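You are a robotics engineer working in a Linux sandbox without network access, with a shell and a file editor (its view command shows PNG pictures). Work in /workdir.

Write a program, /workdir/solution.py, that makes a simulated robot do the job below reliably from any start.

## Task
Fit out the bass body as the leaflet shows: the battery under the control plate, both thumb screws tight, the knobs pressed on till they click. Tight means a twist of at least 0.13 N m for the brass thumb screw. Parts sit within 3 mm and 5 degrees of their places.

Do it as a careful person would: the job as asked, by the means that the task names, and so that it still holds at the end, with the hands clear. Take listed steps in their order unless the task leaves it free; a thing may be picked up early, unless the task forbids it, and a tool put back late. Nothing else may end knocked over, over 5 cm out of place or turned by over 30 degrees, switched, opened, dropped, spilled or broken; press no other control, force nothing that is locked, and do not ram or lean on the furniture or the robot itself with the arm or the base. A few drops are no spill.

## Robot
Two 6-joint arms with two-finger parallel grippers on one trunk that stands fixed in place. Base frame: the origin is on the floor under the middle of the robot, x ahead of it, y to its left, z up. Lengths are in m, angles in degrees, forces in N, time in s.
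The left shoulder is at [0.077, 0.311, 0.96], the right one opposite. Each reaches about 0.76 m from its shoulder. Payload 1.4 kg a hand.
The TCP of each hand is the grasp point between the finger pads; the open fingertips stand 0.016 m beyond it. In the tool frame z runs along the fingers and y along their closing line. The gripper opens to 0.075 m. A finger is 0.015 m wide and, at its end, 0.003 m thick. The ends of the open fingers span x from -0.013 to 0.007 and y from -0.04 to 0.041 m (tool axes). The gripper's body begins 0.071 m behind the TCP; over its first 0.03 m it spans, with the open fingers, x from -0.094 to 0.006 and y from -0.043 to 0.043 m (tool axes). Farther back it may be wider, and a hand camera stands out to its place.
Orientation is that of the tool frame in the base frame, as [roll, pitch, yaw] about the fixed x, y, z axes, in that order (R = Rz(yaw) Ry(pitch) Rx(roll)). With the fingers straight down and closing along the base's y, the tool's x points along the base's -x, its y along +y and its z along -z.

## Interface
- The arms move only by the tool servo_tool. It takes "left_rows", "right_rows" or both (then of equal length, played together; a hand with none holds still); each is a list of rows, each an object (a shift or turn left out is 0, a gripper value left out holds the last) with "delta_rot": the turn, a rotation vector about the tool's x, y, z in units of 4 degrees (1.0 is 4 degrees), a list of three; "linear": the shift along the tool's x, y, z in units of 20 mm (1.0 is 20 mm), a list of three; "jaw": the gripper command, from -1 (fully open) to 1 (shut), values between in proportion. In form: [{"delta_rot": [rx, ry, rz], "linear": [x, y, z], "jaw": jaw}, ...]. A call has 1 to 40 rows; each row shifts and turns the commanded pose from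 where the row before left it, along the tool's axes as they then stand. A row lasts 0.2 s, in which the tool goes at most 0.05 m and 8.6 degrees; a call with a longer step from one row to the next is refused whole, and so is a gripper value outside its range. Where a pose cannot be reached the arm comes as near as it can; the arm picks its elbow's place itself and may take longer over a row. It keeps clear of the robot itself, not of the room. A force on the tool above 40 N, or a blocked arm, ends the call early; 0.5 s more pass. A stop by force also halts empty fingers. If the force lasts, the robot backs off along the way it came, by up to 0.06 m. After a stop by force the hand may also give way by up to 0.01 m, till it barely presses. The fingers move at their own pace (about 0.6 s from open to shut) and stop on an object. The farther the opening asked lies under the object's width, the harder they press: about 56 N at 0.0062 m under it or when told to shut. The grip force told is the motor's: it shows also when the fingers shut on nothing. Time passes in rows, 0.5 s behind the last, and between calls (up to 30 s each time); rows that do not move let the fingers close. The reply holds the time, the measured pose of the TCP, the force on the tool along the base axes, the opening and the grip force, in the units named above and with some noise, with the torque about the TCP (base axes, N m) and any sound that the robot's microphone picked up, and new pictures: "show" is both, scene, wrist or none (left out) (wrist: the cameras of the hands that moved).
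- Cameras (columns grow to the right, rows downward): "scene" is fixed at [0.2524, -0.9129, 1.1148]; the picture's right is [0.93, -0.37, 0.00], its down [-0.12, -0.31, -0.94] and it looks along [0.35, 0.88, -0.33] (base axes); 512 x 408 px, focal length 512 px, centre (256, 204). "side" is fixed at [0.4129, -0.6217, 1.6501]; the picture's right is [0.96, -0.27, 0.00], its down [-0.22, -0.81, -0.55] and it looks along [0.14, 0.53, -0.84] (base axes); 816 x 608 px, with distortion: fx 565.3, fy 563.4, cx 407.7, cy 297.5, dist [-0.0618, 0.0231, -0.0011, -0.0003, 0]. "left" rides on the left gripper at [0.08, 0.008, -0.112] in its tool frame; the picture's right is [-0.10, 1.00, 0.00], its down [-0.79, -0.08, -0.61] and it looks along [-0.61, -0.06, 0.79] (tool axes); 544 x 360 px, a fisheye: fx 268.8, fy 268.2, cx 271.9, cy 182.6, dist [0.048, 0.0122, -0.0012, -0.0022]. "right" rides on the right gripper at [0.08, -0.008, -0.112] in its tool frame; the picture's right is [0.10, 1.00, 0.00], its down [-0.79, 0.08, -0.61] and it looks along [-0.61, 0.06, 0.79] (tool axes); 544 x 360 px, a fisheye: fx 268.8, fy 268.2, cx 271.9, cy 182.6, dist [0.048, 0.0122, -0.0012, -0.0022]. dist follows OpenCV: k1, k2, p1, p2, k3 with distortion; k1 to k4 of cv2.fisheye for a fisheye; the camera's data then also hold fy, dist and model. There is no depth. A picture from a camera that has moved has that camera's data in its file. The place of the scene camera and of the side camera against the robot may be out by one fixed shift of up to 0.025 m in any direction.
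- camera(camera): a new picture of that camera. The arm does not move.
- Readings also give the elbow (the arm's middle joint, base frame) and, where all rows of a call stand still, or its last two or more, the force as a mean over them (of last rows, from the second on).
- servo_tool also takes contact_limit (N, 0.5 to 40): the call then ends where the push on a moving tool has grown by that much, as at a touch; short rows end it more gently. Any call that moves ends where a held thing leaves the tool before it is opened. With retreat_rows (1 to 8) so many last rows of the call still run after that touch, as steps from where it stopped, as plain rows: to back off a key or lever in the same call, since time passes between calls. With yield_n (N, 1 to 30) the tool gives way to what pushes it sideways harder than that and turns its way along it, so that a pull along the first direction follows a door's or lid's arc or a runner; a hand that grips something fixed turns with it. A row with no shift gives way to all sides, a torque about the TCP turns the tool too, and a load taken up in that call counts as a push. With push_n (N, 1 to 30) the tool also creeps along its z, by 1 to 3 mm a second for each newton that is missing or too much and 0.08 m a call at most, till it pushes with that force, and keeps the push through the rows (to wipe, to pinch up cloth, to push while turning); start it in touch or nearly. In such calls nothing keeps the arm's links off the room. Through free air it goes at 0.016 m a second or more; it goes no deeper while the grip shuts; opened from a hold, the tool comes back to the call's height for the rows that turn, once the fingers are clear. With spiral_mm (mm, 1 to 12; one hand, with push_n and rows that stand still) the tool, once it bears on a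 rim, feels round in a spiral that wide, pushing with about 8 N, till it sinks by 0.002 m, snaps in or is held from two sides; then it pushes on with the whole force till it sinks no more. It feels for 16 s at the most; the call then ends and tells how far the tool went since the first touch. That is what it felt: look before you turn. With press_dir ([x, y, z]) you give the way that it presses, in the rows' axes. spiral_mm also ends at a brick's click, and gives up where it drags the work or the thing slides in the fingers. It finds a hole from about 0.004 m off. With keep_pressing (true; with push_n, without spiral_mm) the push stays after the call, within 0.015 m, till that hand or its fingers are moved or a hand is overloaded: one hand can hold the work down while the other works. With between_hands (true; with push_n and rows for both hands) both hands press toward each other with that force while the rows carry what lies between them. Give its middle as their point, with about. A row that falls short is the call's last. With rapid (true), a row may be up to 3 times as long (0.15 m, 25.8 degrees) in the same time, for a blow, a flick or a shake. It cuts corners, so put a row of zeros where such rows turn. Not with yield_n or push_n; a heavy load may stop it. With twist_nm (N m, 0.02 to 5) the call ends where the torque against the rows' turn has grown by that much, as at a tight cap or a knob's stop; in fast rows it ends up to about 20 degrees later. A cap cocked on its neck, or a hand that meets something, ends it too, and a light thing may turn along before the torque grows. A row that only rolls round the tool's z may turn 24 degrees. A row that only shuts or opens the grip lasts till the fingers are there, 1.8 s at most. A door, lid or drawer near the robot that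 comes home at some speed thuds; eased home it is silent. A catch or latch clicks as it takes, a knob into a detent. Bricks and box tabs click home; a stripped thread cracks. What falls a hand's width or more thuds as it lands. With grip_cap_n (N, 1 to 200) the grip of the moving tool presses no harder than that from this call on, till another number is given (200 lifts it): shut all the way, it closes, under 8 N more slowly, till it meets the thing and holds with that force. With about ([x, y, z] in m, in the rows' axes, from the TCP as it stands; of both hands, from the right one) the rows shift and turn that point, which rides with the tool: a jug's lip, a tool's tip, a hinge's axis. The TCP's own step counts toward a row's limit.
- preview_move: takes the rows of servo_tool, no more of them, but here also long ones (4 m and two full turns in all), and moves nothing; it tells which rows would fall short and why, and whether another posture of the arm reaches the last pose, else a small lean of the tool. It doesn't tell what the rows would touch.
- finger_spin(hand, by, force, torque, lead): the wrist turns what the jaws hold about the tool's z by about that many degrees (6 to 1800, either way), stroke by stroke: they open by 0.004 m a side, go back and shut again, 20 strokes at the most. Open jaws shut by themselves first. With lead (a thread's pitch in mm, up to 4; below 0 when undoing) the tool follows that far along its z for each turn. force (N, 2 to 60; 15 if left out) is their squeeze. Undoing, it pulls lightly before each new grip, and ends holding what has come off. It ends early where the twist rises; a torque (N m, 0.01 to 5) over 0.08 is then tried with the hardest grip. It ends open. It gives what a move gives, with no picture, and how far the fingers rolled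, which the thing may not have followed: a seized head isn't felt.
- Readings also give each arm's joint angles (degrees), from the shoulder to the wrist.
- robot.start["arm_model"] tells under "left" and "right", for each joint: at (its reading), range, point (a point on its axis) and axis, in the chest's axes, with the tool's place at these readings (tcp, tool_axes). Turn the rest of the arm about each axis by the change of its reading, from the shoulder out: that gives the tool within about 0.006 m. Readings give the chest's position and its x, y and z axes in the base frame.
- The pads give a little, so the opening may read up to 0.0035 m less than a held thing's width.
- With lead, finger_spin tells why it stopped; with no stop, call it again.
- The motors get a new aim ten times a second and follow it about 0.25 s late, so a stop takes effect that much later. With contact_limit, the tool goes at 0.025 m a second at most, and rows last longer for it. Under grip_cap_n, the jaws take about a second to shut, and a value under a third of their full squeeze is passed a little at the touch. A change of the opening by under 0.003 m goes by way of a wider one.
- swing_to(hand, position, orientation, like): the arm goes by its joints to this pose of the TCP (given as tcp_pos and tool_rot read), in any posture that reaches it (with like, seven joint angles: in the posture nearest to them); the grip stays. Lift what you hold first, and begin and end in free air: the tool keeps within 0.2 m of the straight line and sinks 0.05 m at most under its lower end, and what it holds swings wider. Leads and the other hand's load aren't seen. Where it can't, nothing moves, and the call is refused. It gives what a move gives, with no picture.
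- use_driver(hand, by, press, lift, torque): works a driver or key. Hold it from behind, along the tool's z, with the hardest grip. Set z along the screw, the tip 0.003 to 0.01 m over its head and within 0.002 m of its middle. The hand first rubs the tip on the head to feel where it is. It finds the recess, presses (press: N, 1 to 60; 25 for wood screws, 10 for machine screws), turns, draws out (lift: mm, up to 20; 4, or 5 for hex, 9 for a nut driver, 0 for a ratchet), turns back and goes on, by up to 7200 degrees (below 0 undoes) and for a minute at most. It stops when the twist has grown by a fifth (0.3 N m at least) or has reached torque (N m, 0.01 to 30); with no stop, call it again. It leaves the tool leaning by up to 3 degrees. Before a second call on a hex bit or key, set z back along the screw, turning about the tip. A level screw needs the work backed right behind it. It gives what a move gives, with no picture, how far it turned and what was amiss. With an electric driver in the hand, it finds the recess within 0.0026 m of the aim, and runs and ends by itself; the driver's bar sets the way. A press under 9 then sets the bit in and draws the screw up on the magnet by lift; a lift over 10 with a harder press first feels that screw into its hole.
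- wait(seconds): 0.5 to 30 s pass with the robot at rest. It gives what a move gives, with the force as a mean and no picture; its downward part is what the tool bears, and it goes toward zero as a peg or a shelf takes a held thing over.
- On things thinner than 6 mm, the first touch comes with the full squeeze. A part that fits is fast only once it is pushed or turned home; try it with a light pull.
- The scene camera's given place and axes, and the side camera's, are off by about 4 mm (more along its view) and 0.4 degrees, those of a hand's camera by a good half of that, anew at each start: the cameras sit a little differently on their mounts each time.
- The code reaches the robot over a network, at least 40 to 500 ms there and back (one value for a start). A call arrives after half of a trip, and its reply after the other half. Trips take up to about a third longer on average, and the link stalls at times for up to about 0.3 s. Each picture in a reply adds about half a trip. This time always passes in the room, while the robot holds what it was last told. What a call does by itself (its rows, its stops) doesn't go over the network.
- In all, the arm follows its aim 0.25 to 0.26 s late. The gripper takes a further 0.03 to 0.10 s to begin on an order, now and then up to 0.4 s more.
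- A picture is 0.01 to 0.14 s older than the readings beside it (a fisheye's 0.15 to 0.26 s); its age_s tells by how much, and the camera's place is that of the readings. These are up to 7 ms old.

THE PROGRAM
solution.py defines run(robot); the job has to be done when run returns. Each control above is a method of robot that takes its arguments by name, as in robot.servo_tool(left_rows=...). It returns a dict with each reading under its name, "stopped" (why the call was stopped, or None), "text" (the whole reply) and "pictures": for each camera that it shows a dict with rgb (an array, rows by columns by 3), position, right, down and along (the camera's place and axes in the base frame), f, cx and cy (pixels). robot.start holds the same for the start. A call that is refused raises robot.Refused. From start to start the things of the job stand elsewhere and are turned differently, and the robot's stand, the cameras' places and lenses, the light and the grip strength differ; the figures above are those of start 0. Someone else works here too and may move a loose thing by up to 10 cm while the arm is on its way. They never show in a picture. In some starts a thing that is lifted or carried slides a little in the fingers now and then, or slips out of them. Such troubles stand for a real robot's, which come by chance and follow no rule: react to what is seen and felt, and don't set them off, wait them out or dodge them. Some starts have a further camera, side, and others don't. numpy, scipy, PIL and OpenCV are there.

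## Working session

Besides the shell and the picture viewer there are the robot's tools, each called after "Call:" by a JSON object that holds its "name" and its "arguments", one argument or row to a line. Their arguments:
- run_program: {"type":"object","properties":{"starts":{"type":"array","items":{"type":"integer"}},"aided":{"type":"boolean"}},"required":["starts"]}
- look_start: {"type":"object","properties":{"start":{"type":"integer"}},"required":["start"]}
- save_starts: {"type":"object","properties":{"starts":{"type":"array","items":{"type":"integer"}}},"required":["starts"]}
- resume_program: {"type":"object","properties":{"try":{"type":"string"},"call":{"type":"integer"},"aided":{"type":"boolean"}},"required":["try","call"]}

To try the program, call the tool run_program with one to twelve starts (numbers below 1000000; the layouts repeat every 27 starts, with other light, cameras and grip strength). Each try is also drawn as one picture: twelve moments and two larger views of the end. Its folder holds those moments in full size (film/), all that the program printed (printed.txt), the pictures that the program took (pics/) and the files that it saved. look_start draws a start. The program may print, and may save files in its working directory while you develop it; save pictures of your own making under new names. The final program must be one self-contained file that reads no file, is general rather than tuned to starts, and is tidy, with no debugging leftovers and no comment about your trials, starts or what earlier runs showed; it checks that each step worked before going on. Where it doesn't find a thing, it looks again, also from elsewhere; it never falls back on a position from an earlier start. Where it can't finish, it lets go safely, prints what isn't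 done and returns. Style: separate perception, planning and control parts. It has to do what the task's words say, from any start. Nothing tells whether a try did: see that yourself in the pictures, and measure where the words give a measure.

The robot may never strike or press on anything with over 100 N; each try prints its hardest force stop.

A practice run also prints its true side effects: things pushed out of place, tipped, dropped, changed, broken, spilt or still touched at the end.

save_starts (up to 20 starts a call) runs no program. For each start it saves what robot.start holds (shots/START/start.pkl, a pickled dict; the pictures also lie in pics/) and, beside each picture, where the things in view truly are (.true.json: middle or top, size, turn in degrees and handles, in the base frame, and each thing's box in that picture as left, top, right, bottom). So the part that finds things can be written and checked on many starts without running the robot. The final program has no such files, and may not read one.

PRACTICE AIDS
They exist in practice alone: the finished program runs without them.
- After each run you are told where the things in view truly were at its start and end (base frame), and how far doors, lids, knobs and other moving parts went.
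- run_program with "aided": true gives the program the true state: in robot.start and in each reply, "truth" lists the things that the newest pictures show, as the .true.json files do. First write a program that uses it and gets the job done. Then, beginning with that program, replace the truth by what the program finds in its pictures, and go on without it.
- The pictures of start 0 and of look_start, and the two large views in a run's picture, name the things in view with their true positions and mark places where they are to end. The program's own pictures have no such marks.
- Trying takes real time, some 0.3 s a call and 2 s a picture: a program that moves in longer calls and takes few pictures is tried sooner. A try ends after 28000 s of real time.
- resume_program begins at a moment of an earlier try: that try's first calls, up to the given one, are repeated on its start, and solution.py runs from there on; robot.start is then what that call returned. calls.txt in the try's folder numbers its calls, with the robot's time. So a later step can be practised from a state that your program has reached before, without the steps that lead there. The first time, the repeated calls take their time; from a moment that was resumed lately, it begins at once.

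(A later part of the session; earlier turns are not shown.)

```bash
cd /workdir && cat src/70_job.py src/45_world.py
```

```text
# ======================================================================================================
# The job
# ======================================================================================================

class Job:
    # For the left hand: the point looked at, the camera's distance, and the hand's roll and tilt.
    SURVEY = [((0.45, 0.0), 0.33, 0, 0), ((0.42, 0.0), 0.25, -50, 0), ((0.5, 0.15), 0.25, 40, 20),
              ((0.5, 0.3), 0.33, 0, -15), ((0.35, 0.3), 0.26, 60, -20), ((0.6, 0.3), 0.25, -30, 25),
              ((0.4, 0.45), 0.28, -40, -15)]
    NEEDS = {PLATE: BATTERY, SCREW: PLATE, KNOB: PLATE}
    SETBACKS_ALLOWED = 9

    def __init__(self, robot):
        self.world = World(robot.start)
        self.workers = {hand: Worker(robot, self.world, hand) for hand in HANDS}
        self.last_seen = {}

    def worker(self, hand):
        """A hand's worker, with the other arm out of its way."""
        for other in self.workers.values():
            if other.hand != hand:
                other.park()
        return self.workers[hand]

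    def nearest_hand(self, point):
        return min(HANDS, key=lambda hand: self.world.models[hand].span(point))

    def scan(self, hand, point, distance, roll, tilt, side):
        """Looks at a point of the table and notes the parts about it."""
        try:
            view = self.worker(hand).look_at((*point, TABLE + 0.02), distance, roll, tilt)
        except Setback as setback:
            print(f"a look was left out: {setback}")
            return
        if view and self.world.trays[hand].found:
            self.world.notice([view], side)

    def survey(self, hand):
        """Finds the body and the hand's tray, calibrates the arm against them, and notes the parts."""
        sign = 1 if hand == "left" else -1
        for offset in ((0, 0), (0.07, -0.07), (-0.07, 0.07)):
            for point, distance, roll, tilt in self.SURVEY:
                self.scan(hand, np.add(point, offset) * (1, sign), distance, sign * roll, tilt, hand)
            if self.world.trays[hand].found:
                return True
        return False

    def search(self, kind):
        """Looks over the table, from where such a part was last seen outward, until one turns up."""
        origin = self.last_seen.get(kind, self.world.trays[kind.side].pose)[:3, 3]
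        points = self.world.table_part(np.array([(x, y, 0) for x in (-0.24, -0.05, 0.14) for y in np.arange(-0.48, 0.5, 0.16)]))
        points = [origin] + sorted(points, key=lambda point: norm(point - origin))
        for roll, side in ((30, kind.side), (-50, None), (70, None)):
            for point in points:
                if self.world.loose(kind):
                    return
                if side in (None, self.nearest_hand(point)):
                    self.scan(self.nearest_hand(point), point[:2], 0.26 if side else 0.2, roll, -15, side)

    def inspect(self, part):
        """Looks at a part closely from two sides, and returns it as it is found."""
        point, kind = part.pose[:3, 3], part.kind
        self.last_seen[kind] = part.pose
        worker = self.worker(self.nearest_hand(point))
        worker.take_aim()
        turn_about = 25 * np.sin(2.0 * len(self.world.mishaps))
        views = [view for roll, tilt in ((-25, -15), (20, 25))
                 if (view := worker.look_at(point, 0.175 + 0.5 * kind.radius, roll + turn_about, tilt))]
        self.world.parts.remove(part)
        side = kind.side if worker.hand == kind.side and point[2] < BODY_TOP else None
        for first in range(len(views)):
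            self.world.notice(views[first:] + views[:first], side, [part])
        for found in self.world.loose(kind):
            if norm(found.pose[:3, 3] - point) < kind.radius + 0.01:
                if kind is not PLATE:
                    found.pose, _ = better_fit(kind, found.pose, views, leeway(1, 0.5, 0.5, 2), leeway(2, 3, 9, 3))
                return found
        raise Setback("it isn't where it was seen")

    def bring_home(self, part):
        """Brings a part to the next seat of its kind, setting it down on the way where it needs another grasp."""
        seat = self.world.free_seats(part.kind)[0]
        for _ in range(6):
            planner = Planner(self.world, part)
            transfer = planner.transfer(part, seat) or planner.pinch(part, self.nearest_hand(part.pose[:3, 3]))
            if not transfer:
                part.score -= 1
                raise Setback("no grasp brings it to its seat")
            worker = self.worker(transfer.hand)
            self.last_seen[part.kind] = part.pose
            worker.pick(part, transfer)
            if transfer.seat is not None:
                return worker.insert(transfer)
            worker.set_down(transfer.target)
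            if transfer.pinch or part.kind is SCREW:
                part = self.inspect(part)
        raise Setback("it needs too many grasps")

    def let_go(self):
        """After a setback: sets down what a hand still holds, and frees the fingers."""
        for worker in self.workers.values():
            if worker.part and worker.gap < 1.2 * MM:
                self.last_seen[worker.part.kind], worker.part = worker.pose, None
            for _ in range(3):
                if worker.part:
                    place = Planner(self.world).place_for(worker.hand, worker.part, invert(worker.hold), worker.gap + PICK_SPARE)
                    with contextlib.suppress(Setback):
                        worker.set_down(worker.part.pose if place is None else place)

    def fit_one(self, kind):
        """Takes the farthest of the likeliest parts, which suits the farthest seat, and fits it."""
        likeliest = sorted(self.world.loose(kind), key=lambda part: -part.score)[:len(self.world.free_seats(kind))]
        model = self.world.models[kind.side]
        part = max(likeliest, key=lambda part: model.span(part.pose[:3, 3]) + tilt_of(part.pose) / 300 + min(part.score, 0))
        self.bring_home(self.inspect(part))

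    def fit_all(self, kind):
        setbacks = 0
        while self.world.free_seats(kind) and setbacks < self.SETBACKS_ALLOWED:
            self.search(kind)
            if not self.world.loose(kind):
                print(f"{kind.name}: none is to be found")
                return
            try:
                self.fit_one(kind)
                print(f"{kind.name}: fitted")
            except Setback as setback:
                print(f"{kind.name}: {setback}")
                setbacks += 1
                self.let_go()

    def run(self):
        if not all(self.survey(hand) for hand in HANDS[::-1]):
            print("NOT DONE: the body or a tray wasn't found, so nothing is fitted")
            return
        for kind in KINDS:
            if kind not in self.NEEDS or not self.world.free_seats(self.NEEDS[kind]):
                self.fit_all(kind)
        missing = [f"{len(seats)} x {kind.name}" for kind in KINDS if (seats := self.world.free_seats(kind))]
        print("NOT DONE: " + ", ".join(missing) if missing else "All parts are fitted.")


def run(robot):
    job = Job(robot)
    try:
        job.run()
    except robot.Refused as refusal:
        print(f"NOT DONE: the robot refused a move: {refusal}")
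        job.let_go()
    for worker in job.workers.values():
        with contextlib.suppress(Setback):
            worker.park()


# ======================================================================================================
# Perception: what is known of the world
# ======================================================================================================

def read_tool(reply, hand):
    return make_pose(Rotation.from_euler("xyz", reply[f"{hand}_tool_rot"], degrees=True).as_matrix(),
                     reply[f"{hand}_tcp_pos"])


def read_camera(picture):
    axes = Rotation.from_matrix(np.c_[picture["right"], picture["down"], picture["along"]])
    return make_pose(axes.as_matrix(), picture["position"])


class World:
    MAP = Grid(0.002)

    def __init__(self, start):
        self.models = {hand: ArmModel(hand) for hand in HANDS}
        self.body, self.trays = Body(), {"left": Tray(265.7, 165.1), "right": Tray(306, 185.1, TRAY_BLOCKS)}
        self.calibration = Calibration(self.models, [self.body, *self.trays.values()])
        self.mounts, self.greys, self.parts, self.mishaps = {}, {}, [], []
        self.bare = np.zeros(self.MAP.shape, bool)
        for hand in HANDS:
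            picture = start["pictures"][hand]
            nominal = invert(read_tool(start, hand)) @ read_camera(picture)
            self.mounts[hand] = measure_mount(View(picture, nominal), FULL_GAP)

    def loose(self, kind):
        return [part for part in self.parts if part.kind is kind and part.seat is None]

    def seated(self, kind):
        return [part for part in self.parts if part.kind is kind and part.seat is not None]

    def free_seats(self, kind):
        """The farthest comes first, since the fingers lean over the nearer ones."""
        free = set(range(len(kind.seats))) - {part.seat for part in self.seated(kind)}
        return sorted(free, key=lambda seat: -self.models[kind.side].span(self.seat_pose(kind, seat)[:3, 3]))

    def seat_pose(self, kind, seat):
        """Where a part belongs; the screws and the knobs go by the plate as it was last seen."""
        pose = self.body.pose @ shift(*(MM * np.array(kind.seats[seat])))
        for plate in self.seated(PLATE) if kind in (SCREW, KNOB) else ():
            pose = plate.pose @ invert(self.seat_pose(PLATE, 0)) @ pose
        return pose

    def table_part(self, loop):
        """A line given from the body's middle, which marks the middle of the work area, in the world."""
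        return loop + (apply(self.body.pose, BODY_MIDDLE) * (1, 1, 0) + TABLE * Z)

    def work_area(self):
        return self.MAP.mask([self.table_part(WORK_AREA)]) > 0

    def heights(self, parts=()):
        """A map of the heights of the furniture, the body and these parts."""
        loops = []
        for tray in self.trays.values():
            loops += [apply(tray.pose, loop) for loop in tray.relief if tray.found]
        if self.body.found:
            loops += [apply(self.body.pose, loop) for loop in [BODY_OUTLINE] + BODY_RELIEF]
            loops += [self.table_part(loop) for loop in BACKDROP]
        heights = np.full(self.MAP.shape, TABLE if self.body.found else BODY_TOP + 0.02, np.float32)
        for loop in loops + [ROBOT_SLAB + 0.008 * X]:
            self.MAP.fill(heights, loop, loop[0, 2])
        for part in parts:
            for piece in part.pieces:
                outline = silhouette(piece, piece[0] + 10 * Z)
                heights = np.maximum(heights, self.MAP.fill(np.zeros_like(heights), outline, piece[:, 2].max()))
        return heights

    def take_in(self, hand, picture, joints, gap, load=()):
        """Calibrates an arm by its camera's picture, and returns the view.  load: the pieces that the hand holds."""
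        tool = self.models[hand].true_pose(joints)
        view = View(picture, tool @ self.mounts[hand])
        robot = [apply(tool, piece) for piece in both_fingers(FINGER, gap) + [FINGER_RAIL]]
        view.clear &= ~view.paint([silhouette(piece, view.eye) for piece in robot], 3)
        if view.eye[2] > ROBOT_SLAB[0, 2]:
            view.clear &= ~view.paint([subdivide(ROBOT_SLAB - depth * Z, 8) for depth in (0, 0.025, 0.05)], 3)
        pieces = [apply(tool, piece) for piece in load] + [piece for part in self.parts for piece in part.pieces]
        clear = view.clear & ~view.paint([silhouette(piece, view.eye) for piece in pieces], 2)
        known = [fixture for fixture in self.calibration.fixtures if fixture.found]
        newcomer = next((fixture for fixture in (self.body, self.trays[hand]) if not fixture.found), None)
        self.mask_body(view)
        if newcomer:
            self.calibration.update(view, hand, joints, self.mounts[hand], known + [newcomer], clear, newcomer)
        if known and not (newcomer and newcomer.found):
            self.calibration.update(view, hand, joints, self.mounts[hand], known, clear)
        self.mask_body(view)
        self.read_colours(hand, view)
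        return view

    def mask_body(self, view):
        if self.body.found:
            view.body = view.paint([apply(self.body.pose, BODY_OUTLINE) - depth * Z for depth in (0.005, 0.02)])
            view.body &= ~view.paint([apply(self.body.pose, CAVITY)])

    def read_colours(self, hand, view):
        """Gives a view its maps of colours, and a mask of where bare table or felt would be seen."""
        table = view.paint([subdivide(self.table_part(TABLE_TOP), 6)], 3)
        body = view.paint([apply(self.body.pose, BODY_OUTLINE) - depth * Z for depth in (0.003, 0.02, 0.038)], 2)
        wood, felt = np.zeros_like(table), np.zeros_like(table)
        for tray in self.trays.values():
            if tray.found:
                low, high = (view.paint([apply(tray.pose, tray.inside) + z * Z]) for z in (Tray.FELT, Tray.RIM))
                felt |= cv2.erode(low & high, disc(1))
                wood |= view.paint([apply(tray.pose, tray.outside) + z * Z for z in (0, Tray.RIM)], 1) & ~felt
                wood |= view.paint([apply(tray.pose, top * (1, 1, z)) for top in tray.blocks for z in (0.4, 0.7, 1)], 1)
        view.ground = view.clear & table & ~body & ~wood
        bare = view.ground & ~felt
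        if bare.sum() > 8000 or hand not in self.greys:
            self.greys[hand] = np.median(view.rgb[bare > 0 if bare.any() else view.clear > 0], 0)
        view.colours = colour_maps(view.rgb, self.greys[hand], bare, view.ground & felt)

    def notice(self, views, side, expected=()):
        """Brings the loose parts and the bare ground up to date with the last of some views.  It looks at the ground
        on one side of the body for the kinds that are laid out there, or, with no side, everywhere for all kinds."""
        view, heights = views[-1], self.heights()
        ground = view.on_level(np.dstack(np.indices(view.clear.shape)[::-1]), TABLE)
        region = np.uint8(norm(ground - view.eye) < 0.42)
        plain = region & view.ground & (view.colours["plain"] > 127)
        self.bare |= sample(plain, view.project(self.MAP.at_height(TABLE)), cv2.INTER_NEAREST) > 0
        if side:
            region &= (ground[..., 1] - self.body.place[1]) * (1 if side == "left" else -1) > -0.04
        else:
            top = cv2.erode(np.uint8(np.abs(heights - BODY_TOP) < MM), disc(3))
            top = self.MAP.look_up(top, view.on_level(np.dstack(np.indices(view.clear.shape)[::-1]), BODY_TOP))
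            view.ground |= top & view.clear
            view.colours["plain"] |= 255 * top

        def level_at(pixel):
            if view.body[tuple(np.int32(pixel[::-1]))]:
                return BODY_TOP
            return min(self.MAP.look_up(heights, view.on_level(pixel, TABLE + 0.013)), TABLE + Tray.FELT)

        def belied(part):
            pixel = view.project(part.pose[None, None, :3, 3])
            in_view, score = likeness(part.kind, fit_part(part.kind, part.pose, [view], leeway(2, 0.5, 1, 4)), view)
            return sample(region & view.ground, pixel, cv2.INTER_NEAREST).any() and in_view > 0.85 and score < 0.35

        kinds = [kind for kind in KINDS if side in (None, kind.side) and self.free_seats(kind)]
        found = find_parts(kinds, views, level_at, region)
        found += [best_part([(part.kind, part.pose)], views) for part in expected]
        for part in found:
            part.score -= 0.2 * (not self.MAP.look_up(self.work_area(), part.pose[:3, 3]))
        found = [part for part in found if part.score > SURE_ENOUGH]
        for part in found:
            part.score -= 0.6 * norm(part.pose[:3, 3] - view.eye)
        self.parts = [old for old in self.parts if old.seat is not None or old.kind not in kinds or not belied(old)]
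        for part in found:
            rivals = [old for old in self.parts if part.overlaps(old) or part.kind is old.kind is PLATE]
            if all(old.seat is None and part.score > old.score - 0.05 * (old.kind is part.kind) for old in rivals):
                self.parts = [old for old in self.parts if old not in rivals] + [part]

    def confirm(self, part, view):
        """Corrects a loose part's pose by a close view.  Returns whether it is still there."""
        pose = fit_part(part.kind, part.pose, [view], leeway(1.6, 0.5, 0.5, 2.5))
        in_view, score = likeness(part.kind, pose, view)
        if score > STILL_THERE:
            part.pose = pose
        return score > STILL_THERE or not in_view

    def confirm_seat(self, part, seat, view):
        """Corrects the pose of a part that was let go in a seat.  Returns whether it sits there, the right way round."""
        kind, home = part.kind, self.seat_pose(part.kind, seat)
        pose, strayed = better_fit(kind, home, [view], leeway(0.9, 0.7, 1, 1.5), leeway(3, 3, 8, 5))
        if kind.period == 360 and likeness(kind, pose @ turn(Z, 180), view)[1] > likeness(kind, pose, view)[1] + CLEARLY:
            pose, strayed = pose @ turn(Z, 180), True
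        part.pose = pose if strayed else home
        return not strayed

    def doubt_body(self):
        """Allows for the body having slid a little on the table."""
        self.calibration.loosen(self.body, (1.5 * MM, 1.5 * MM, 0.5))

    def sight_plate(self, view):
        """Corrects the pose of the plate, which has some play in its seat."""
        for plate in self.seated(PLATE):
            plate.pose = fit_part(PLATE, self.seat_pose(PLATE, 0), [view], leeway(1.2, 0.01, 0.01, 0.5))
```

```bash
cd /workdir && cat src/15_shapes.py src/20_arm_model.py src/35_calibration.py
```

```text
# ======================================================================================================
# The shapes of the things (the figures given to the makers of shapes are in millimetres)
# ======================================================================================================

TABLE, BODY_TOP = 0.720, 0.762


def oblong(length, width, z=0.0, x=0.0, y=0.0, radius=0.0):
    """A level rectangle with rounded corners, counterclockwise."""
    arc = np.radians(np.linspace(0, 90, 2 + int(min(radius, 6)))) if radius else np.zeros(1)
    return MM * np.array([(x + sx * (length / 2 - radius) + radius * np.cos(angle),
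                           y + sy * (width / 2 - radius) + radius * np.sin(angle), z)
                          for corner, (sx, sy) in enumerate(((1, 1), (-1, 1), (-1, -1), (1, -1)))
                          for angle in arc + corner * np.pi / 2])


def circle(diameter, z=0.0, x=0.0, y=0.0):
    angles = np.radians(np.arange(0, 360, 15 if diameter > 8 else 30))
    return MM * (np.c_[np.cos(angles), np.sin(angles), 0 * angles] * diameter / 2 + (x, y, z))


def block(length, width, low, high, x=0.0, y=0.0, radius=0.0):
    return np.vstack([oblong(length, width, z, x, y, radius) for z in (low, high)])


def cylinder(diameter, low, high, x=0.0, y=0.0):
    return np.vstack([circle(diameter, z, x, y) for z in (low, high)])


# The body's frame: on its top face in the middle of the long pocket, with x toward the neck.
BODY_OUTLINE = MM * np.array([(x, y, 0) for x, y in (
    (-140, 0), (-138, -60), (-131, -105), (-115, -141), (-90, -163), (-59, -169), (-28, -161), (5, -142), (42, -119),
    (84, -107), (139, -116), (193, -128), (228, -124), (248, -112), (246, -95), (215, -83), (190, -70), (181, -52),
    (192, -38), (230, -40), (240, 18), (258, 52), (290, 72), (340, 80), (374, 92), (372, 108), (340, 124), (280, 136),
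    (220, 131), (165, 116), (129, 110), (89, 119), (30, 146), (-10, 157), (-45, 158), (-88, 148), (-118, 126),
    (-135, 85))])
CAVITY_X, CAVITY_Y, SCREW_SPAN, SHAFT_PITCH = -23.0, -83.85, 73.6, 37.7
POCKETS = [oblong(20.9, 94.65), oblong(28.85, 55.75, 0, 91.7, 21), oblong(28.85, 55.75, 0, 124.25, -20.95)]
CAVITY = oblong(114.85, 39.1, 0, CAVITY_X, CAVITY_Y)
NECK_POCKET = oblong(52, 62, 0, 198, -0.5)
BRIDGE = oblong(60, 91, 0, -75.7, 0)
BODY_RELIEF = [CAVITY - 28 * MM * Z, BRIDGE + 7.2 * MM * Z, oblong(6, 91, 14, -103), circle(3, 8, 39.7, 84.4),
               circle(3, 8, 83.3, 84.4)] + [rim - 12 * MM * Z for rim in POCKETS + [NECK_POCKET]]
BODY_MIDDLE = MM * np.array([119, -5, 0])
TRAY_BLOCKS = [oblong(27, 80, 17, -49), oblong(35, 8, 8, 113, -40), oblong(35, 8, 8, 113, 40)]

# From the table under the body's middle: the table's top, the part of it that holds no other goods, and the leaflet
# and the wall that stand behind it.
TABLE_TOP, WORK_AREA = oblong(650, 1200, 0, -15, radius=100), oblong(470, 1140, 0, -55, radius=140)
BACKDROP = [oblong(300, 400, 250, 425), oblong(300, 1600, 500, 550)]
ROBOT_SLAB = oblong(245, 900, 893, 42.5)

# A finger in the tool's frame, with y counted from its pad: the outer edge on the camera's side, the pad's
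# far edge and the tip, as the hand's camera sees them.
FINGER_LINES = [MM * np.array(line) for line in (
    [(7.5, 2.6, 10.3), (7.5, 6.5, -12.7), (7.5, 9.6, -20.7), (7.5, 22.2, -50.7), (7.5, 22.5, -62.7)],
    [(-10, 0, 9.4), (-22, 0, -6.7), (-36, 0, -28.9)],
    [(7.5, 0.5, 12.7), (7.5, 1.9, 12.7)])]
FINGER = MM * np.array([(7.5, 0, 13), (7.5, 2.5, 13), (5, 0, 16), (5, 2.5, 16), (-7, 0, 16), (-7, 2.5, 16),
                        (7.5, 22.5, -51), (7.5, 22.5, -71), (7.5, 0, -71), (-65, 0, -71), (-65, 22.5, -71)])
FINGER_RAIL = block(68, 86, -85, -66, x=-26)


def both_fingers(points, gap):
    return [(points + gap / 2 * Y) * (1, side, 1) for side in (1, -1)]


# ======================================================================================================
# The arm's model
# ======================================================================================================

HANDS = ("left", "right")
FULL_GAP = 0.075
FINGERS_DOWN = make_pose(np.diag([-1.0, 1.0, -1.0]))


class ArmModel:
    """One arm's kinematics, with the errors that lie between its readings and the true place of its hand."""

    AXES = np.array([Z, Y, Y, Y, X, Z])
    LINKS = np.array([(20.03, 0, 0), (0, 0, 263.98), (0, 0, 252.2), (0, 0, 74.07), (0, 0, 0), (44, 0, 166.24)]) * MM
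    LIMITS = np.array([(-148, 148), (-88, 118), (14, 161), (-74, 101.7), (-88, 88), (-118, 118)])
    MASSES = np.array([0.0, 1.4, 1.0, 0.45, 0.4, 0.7])
    MASS_CENTRES = np.array([(0, 0, 0), (0, 0, 132), (0, 0, 126), (0, 0, 37), (0, 0, 35), (9, 0, 76)]) * MM

    # The errors, six to a row: the twists of the arm's foot and of the hand on the wrist; then for each
    # joint its offset, its give per N m, its play under gravity, and slack that changes as it moves.
    FOOT, HAND, OFFSET, GIVE, PLAY, SLACK = range(6)
    ERROR_MEAN = np.array([(0, 0, 0, 0, -0.014, 0), (0, 0, 0, 0, 0, 0), (0, 0.9, 0, 1.5, 0, 0),
                           (0, 0, 0, 0.3, 0.4, 0), (0, 0, 0, 0.12, 0.06, 0), (0, 0, 0, 0, 0, 0)])
    ERROR_SPREAD = np.array([(0.008, 0.005, 0.005, 0.009, 0.012, 0), (0.001, 0.001, 0.001, 0.004, 0.004, 0.004),
                             (0.6, 0.8, 0.8, 2.5, 2, 2), (0, 0.08, 0.1, 0.2, 0.2, 0.2),
                             (0, 0, 0, 0.08, 0.08, 0.08), (0.12, 0.04, 0.04, 0.06, 0.06, 0.08)])

    def __init__(self, hand):
        self.foot = shift(0.06, 0.3 if hand == "left" else -0.3, 0.96)
        self.errors = self.ERROR_MEAN.copy()

    def frames(self, joints):
        """From the foot: the pose of each link at its joint, and last that of the tool."""
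        pose, frames = np.eye(4), []
        for number, (axis, link) in enumerate(zip(self.AXES, self.LINKS)):
            frames.append(pose @ turn(axis, joints[..., number]))
            pose = frames[-1] @ shift(*link)
        return np.stack(frames + [pose], -3)

    def solve(self, tool, least_bend=0.0):
        """The joint angles for a tool pose from the foot.  It falls short rather than bend the elbow too little."""
        x, y, z, position = np.moveaxis(tool[..., :3, :], -1, 0)
        wrist = position - self.LINKS[5, 0] * x - self.LINKS[5, 2] * z
        outward = unit(wrist * (1, 1, 0))
        across = np.cross(Z, outward)
        pitch = np.pi - np.arctan2(dot(z, outward), -z[..., 2])
        upper, fore, hand = self.LINKS[1:4, 2]
        out = dot(wrist, outward) - self.LINKS[0, 0] - hand * np.sin(pitch)
        up = wrist[..., 2] - hand * np.cos(pitch)
        cosine = (out ** 2 + up ** 2 - upper ** 2 - fore ** 2) / (2 * upper * fore)
        elbow = np.arccos(np.clip(cosine, -1, np.cos(np.radians(least_bend))))
        shoulder = np.arctan2(out, up) - np.arctan2(fore * np.sin(elbow), upper + fore * np.cos(elbow))
        return np.degrees(np.stack([
            np.arctan2(wrist[..., 1], wrist[..., 0]), shoulder, elbow, pitch - shoulder - elbow,
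            -np.arcsin(np.clip(dot(z, across), -1, 1)), np.arctan2(dot(x, across), dot(y, across))], -1))

    def bearing(self, point):
        """The direction from the arm's foot to a point."""
        return np.degrees(np.arctan2(*(point - self.foot[:3, 3])[1::-1]))

    def span(self, points):
        """The level distance from the arm's foot to points."""
        return norm(points[..., :2] - self.foot[:2, 3])

    def margin(self, joints):
        """How many degrees the joint nearest to its end has left."""
        return np.minimum(joints - self.LIMITS[:, 0], self.LIMITS[:, 1] - joints).min(-1)

    def gravity_torques(self, joints):
        links = self.frames(joints)[..., :6, :3, :]
        axes, origins = (links[..., :3] @ self.AXES[..., None])[..., 0], links[..., 3]
        centres = origins + (links[..., :3] @ self.MASS_CENTRES[..., None])[..., 0]
        beyond = np.triu(np.ones((6, 6))) * self.MASSES
        return dot(axes, np.cross(beyond @ centres - beyond.sum(1)[:, None] * origins, -9.8 * Z))

    def joint_errors(self, joints, errors):
        offset, give, play, slack = np.moveaxis(errors[..., self.OFFSET:, :], -2, 0)
        load = self.gravity_torques(joints)
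        return offset + give * load + play * np.tanh(load / 0.05) + slack

    def read_pose(self, joints):
        """The tool's pose as the robot reckons it."""
        return self.foot @ self.frames(joints)[..., 6, :, :]

    def read_joints(self, read_pose):
        return self.solve(invert(self.foot) @ read_pose)

    def true_pose(self, joints, errors=None):
        """The tool's pose in the world."""
        errors = self.errors if errors is None else errors
        tool = self.frames(joints + self.joint_errors(joints, errors))[..., 6, :, :]
        return nudge(self.foot, errors[..., self.FOOT, :]) @ tool @ nudge(np.eye(4), errors[..., self.HAND, :])

    def rough_joints(self, true_pose, least_bend=0.0):
        """The joint readings for a pose of the tool in the world, without what gravity and slack do."""
        foot, hand = nudge(self.foot, self.errors[self.FOOT]), nudge(np.eye(4), self.errors[self.HAND])
        return self.solve(invert(foot) @ true_pose @ invert(hand), least_bend) - self.errors[self.OFFSET]

    def joints_for(self, true_pose):
        """The joint readings at which the tool has this pose in the world, as far as the joints go."""
        rough = self.rough_joints(true_pose, self.LIMITS[2, 0] + self.errors[self.OFFSET, 2] + 0.5)
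        return np.clip(rough + self.errors[self.OFFSET] - self.joint_errors(rough, self.errors), *self.LIMITS.T)


# ======================================================================================================
# Perception: the body, the trays, and the calibration of the arms against them
# ======================================================================================================

class Grid:
    """Square cells over the work area; rows go along y and columns along x."""

    def __init__(self, cell, low=(0.0, -0.8), high=(1.0, 0.8)):
        self.cell, self.low = cell, np.array(low)
        self.xy = np.stack(np.meshgrid(*(np.arange(a, b, cell) for a, b in zip(low, high))), -1)
        self.shape = self.xy.shape[:2]

    def at_height(self, height):
        return np.dstack([self.xy, np.broadcast_to(height, self.shape)])

    def fill(self, image, loop, value):
        return cv2.fillPoly(image, [np.int32((loop[:, :2] - self.low) / self.cell * 8)], value, shift=3)

    def mask(self, loops):
        image = np.zeros(self.shape, np.uint8)
        for loop in loops:
            self.fill(image, loop, 1)
        return image

    def look_up(self, image, points):
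        cells = np.int32((points[..., :2] - self.low) / self.cell + 0.5)
        return image[np.clip(cells[..., 1], 0, self.shape[0] - 1), np.clip(cells[..., 0], 0, self.shape[1] - 1)]


def warmth(rgb):
    return (rgb[..., 0] - rgb[..., 2]) / (rgb[..., 0] + rgb[..., 2] + 15)


def trace_sides(rectangle, spacing, inset):
    """A contour along a rectangle's sides, short of its corners, with the warmer colour outside."""
    contour = trace(rectangle, spacing) + np.eye(7)[6]
    return contour[norm(contour[:, None, :3] - rectangle).min(1) > inset]


class Fixture:
    """A large thing that stays where it is.  Its place is x, y and yaw."""

    height, place, found = TABLE, np.zeros(3), False
    PATTERN_GRID = Grid(0.004, (-0.26, -0.26), (0.261, 0.261))
    SEARCH_GRID = Grid(0.004, (-0.1, -0.8), (1.15, 0.8))

    @property
    def pose(self):
        return level_pose(*self.place[:2], self.height, self.place[2])

    def search(self, view):
        """The place at which the fixture's pattern best matches the picture, seen as from above."""
        pixels = view.project(self.SEARCH_GRID.at_height(self.height))
        feature = self.feature(sample(view.rgb, pixels)) * sample(view.clear, pixels, cv2.INTER_NEAREST)
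        matches = []
        for yaw in self.yaws:
            pattern = cv2.GaussianBlur(np.float32(self.pattern(turn(Z, yaw))), (0, 0), 1)
            _, score, _, corner = cv2.minMaxLoc(cv2.matchTemplate(np.float32(feature), pattern, cv2.TM_CCORR))
            matches.append((score, *(self.SEARCH_GRID.xy[corner[::-1]] - self.PATTERN_GRID.low), yaw))
        return max(matches)[1:]


class Body(Fixture):
    height, yaws = BODY_TOP, range(-180, 180, 4)
    RIMS = np.vstack([trace_sides(rim, 0.004, 0.003) for rim in POCKETS + [CAVITY]])

    def contour(self, eye):
        return self.RIMS

    def feature(self, rgb):
        return np.clip((warmth(rgb) - 0.35) * 8, -1, 1)

    def pattern(self, pose):
        whole = self.PATTERN_GRID.mask([apply(pose, BODY_OUTLINE)])
        holes = self.PATTERN_GRID.mask([apply(pose, rim) for rim in POCKETS + [CAVITY, BRIDGE]])
        return cv2.erode(whole, disc(8)) - 3.0 * holes - 0.7 * (cv2.dilate(whole, disc(4)) - cv2.erode(whole, disc(2)))


class Tray(Fixture):
    yaws = range(-90, 90, 3)
    FELT, RIM = 0.005, 0.011

    def __init__(self, length, width, blocks=()):
        self.inside, self.outside, self.blocks = oblong(length - 7, width - 7), oblong(length + 7, width + 7), blocks
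        self.relief = [self.outside + self.RIM * Z, self.inside + self.FELT * Z, *blocks]
        self.middle = trace_sides(oblong(length, width), 0.009, 0.012)

    def contour(self, eye):
        """The inner and outer edge of the moulded rim; which line of it shows depends on the side it is seen from."""
        points, tangents = self.middle[:, :3], self.middle[:, 3:6]
        outward = np.cross(tangents, Z)
        slope = (dot(eye - points, outward) / eye[2])[:, None]
        grazed = unit(outward - slope * Z)
        inner = np.where(slope > 0, 10.2 * Z - 1.14 * grazed, 5.4 * Z - 2.65 * grazed) - 1.96 * outward
        outer = np.where(slope > 0, 7.8 * Z + 1.19 * grazed, 10.2 * Z + 1.14 * grazed) + 1.96 * outward
        return np.c_[np.r_[points + MM * inner, points + MM * outer], np.r_[tangents, -tangents], np.ones(2 * len(points))]

    def feature(self, rgb):
        ridge = cv2.morphologyEx(rgb[..., 0] - rgb[..., 2], cv2.MORPH_TOPHAT, disc(3))
        return np.clip(ridge / (rgb[..., 0] + 25) * 8, 0, 1)

    def pattern(self, pose):
        rim = self.PATTERN_GRID.mask([apply(pose, self.outside)]) - self.PATTERN_GRID.mask([apply(pose, self.inside)])
        return rim - cv2.GaussianBlur(np.float32(rim), (0, 0), 3)


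class Calibration:
    """A Kalman filter over both arms' errors and the places of the fixtures."""

    def __init__(self, models, fixtures):
        self.models, self.fixtures = models, fixtures
        size = ArmModel.ERROR_MEAN.size
        self.state = np.r_[np.tile(ArmModel.ERROR_MEAN.ravel(), len(models)), np.zeros(3 * len(fixtures))]
        self.root = np.diag(np.r_[np.tile(ArmModel.ERROR_SPREAD.ravel(), len(models)), np.zeros(3 * len(fixtures))])
        self.span = {hand: slice(size * n, size * (n + 1)) for n, hand in enumerate(models)}
        self.span.update({fixture: slice(2 * size + 3 * n, 2 * size + 3 * n + 3) for n, fixture in enumerate(fixtures)})
        for hand, model in models.items():
            model.errors = self.state[self.span[hand]].reshape(-1, 6)
        for fixture in fixtures:
            fixture.place = self.state[self.span[fixture]]

    def loosen(self, owner, spread):
        noise = np.zeros((len(self.state), np.size(spread)))
        noise[self.span[owner]] = np.diag(np.ravel(spread))
        self.root = np.linalg.qr(np.c_[self.root, noise].T, mode="r").T

    def note_travel(self, hand, degrees):
        """Forgets the slack of the joints that have moved."""
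        keep = np.ones_like(ArmModel.ERROR_MEAN)
        keep[ArmModel.SLACK] = 0.9 * np.exp(-np.abs(degrees) / (1, 10, 10, 10, 10, 10))
        self.state[self.span[hand]] *= keep.ravel()
        self.root[self.span[hand]] *= keep.reshape(-1, 1)
        self.loosen(hand, np.sqrt(1 - keep ** 2) * ArmModel.ERROR_SPREAD + 0.01 * ArmModel.ERROR_SPREAD)

    def camera_rates(self, hand, joints, mount):
        """The camera's twist for a unit of each entry of the state."""
        model, rates = self.models[hand], np.zeros((6, len(self.state)))
        pose = model.true_pose(joints) @ mount
        varied = model.true_pose(joints, model.errors + 1e-5 * np.eye(model.errors.size).reshape(-1, 6, 6)) @ mount
        rates[:, self.span[hand]] = np.transpose([twist_between(pose, other) for other in varied]) / 1e-5
        return rates

    def anchor(self, fixture, view, camera_rates):
        """Puts a fixture where the picture shows it: unsure by as much as the camera's pose, and a little more."""
        fixture.place[:] = fixture.search(view)
        ray = fixture.pose[:3, 3] - view.eye
        moves = camera_rates[:3] + np.cross(camera_rates[3:].T, ray).T
        level = moves[:2] - np.outer(ray[:2] / ray[2], moves[2])
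        self.root[self.span[fixture]] = np.r_[level, np.degrees(camera_rates[5:])] @ self.root
        self.loosen(fixture, (0.005, 0.005, 2.5))

    def update(self, view, hand, joints, mount, fixtures, clear, newcomer=None):
        """Corrects the state and the view's pose by one picture.

        The fixtures' edges are looked for in the mask clear.  Returned is, for each, how many of its points were in
        view and how many of them on an edge.  A newcomer is first searched for; if the picture then doesn't bear it
        out, all stays as it was."""
        before = self.state.copy(), self.root.copy(), view.pose
        camera_rates = self.camera_rates(hand, joints, mount)
        if newcomer:
            self.anchor(newcomer, view, camera_rates)
        start, counts = self.state.copy(), {}

        def settle(values):
            self.state[:] = start + self.root @ values
            view.pose = self.models[hand].true_pose(joints) @ mount

        def observe(values, reach):
            settle(values)
            profiles, all_rates = [], []
            for fixture in fixtures:
                contour = carry_contour(fixture.pose, fixture.contour(apply(invert(fixture.pose), view.eye)))
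                seen, strength, rates = view.edges(contour, reach, clear)
                rows = -twist_rates(contour[seen, :3], rates, view.eye) @ camera_rates
                own = twist_rates(contour[seen, :3], rates, fixture.pose[:3, 3])
                rows[:, self.span[fixture]] = own[:, (0, 1, 5)] * (1, 1, np.radians(1))
                counts[fixture] = len(rows)
                profiles.append(strength)
                all_rates.append(rows @ self.root)
            return np.vstack(profiles), np.vstack(all_rates)

        values, root, on_edge = align(observe, len(self.state))
        settle(values)
        self.root = self.root @ root
        shares = np.split(on_edge, np.cumsum(list(counts.values())))
        support = {fixture: (len(share), share.sum()) for fixture, share in zip(counts, shares)}
        if newcomer:
            in_view, agreeing = support[newcomer]
            newcomer.found = agreeing > max(0.65 * in_view, 0.52 * len(newcomer.contour(Z)))
            if not newcomer.found:
                self.state[:], self.root, view.pose = before
        return support


def measure_mount(view, gap):
    """The camera's pose in the tool's frame, from the fingers in a picture whose view has the nominal one."""
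    contour = np.array([np.r_[a + share * (b - a), unit(b - a), 0] for line in FINGER_LINES
                        for side in both_fingers(line, gap) for a, b in zip(side, side[1:])
                        for share in (0.1, 0.3, 0.5, 0.7, 0.9)])
    nominal, spread = view.pose, np.array([0.0022, 0.0018, 0.0022, 0.003, 0.003, 0.003])

    def observe(values, reach):
        view.pose = nudge(nominal, values * spread)
        seen, strength, rates = view.edges(contour, reach, view.clear)
        return strength, -twist_rates(contour[seen, :3], rates, view.eye) * spread

    return nudge(nominal, align(observe, 6)[0] * spread)
```

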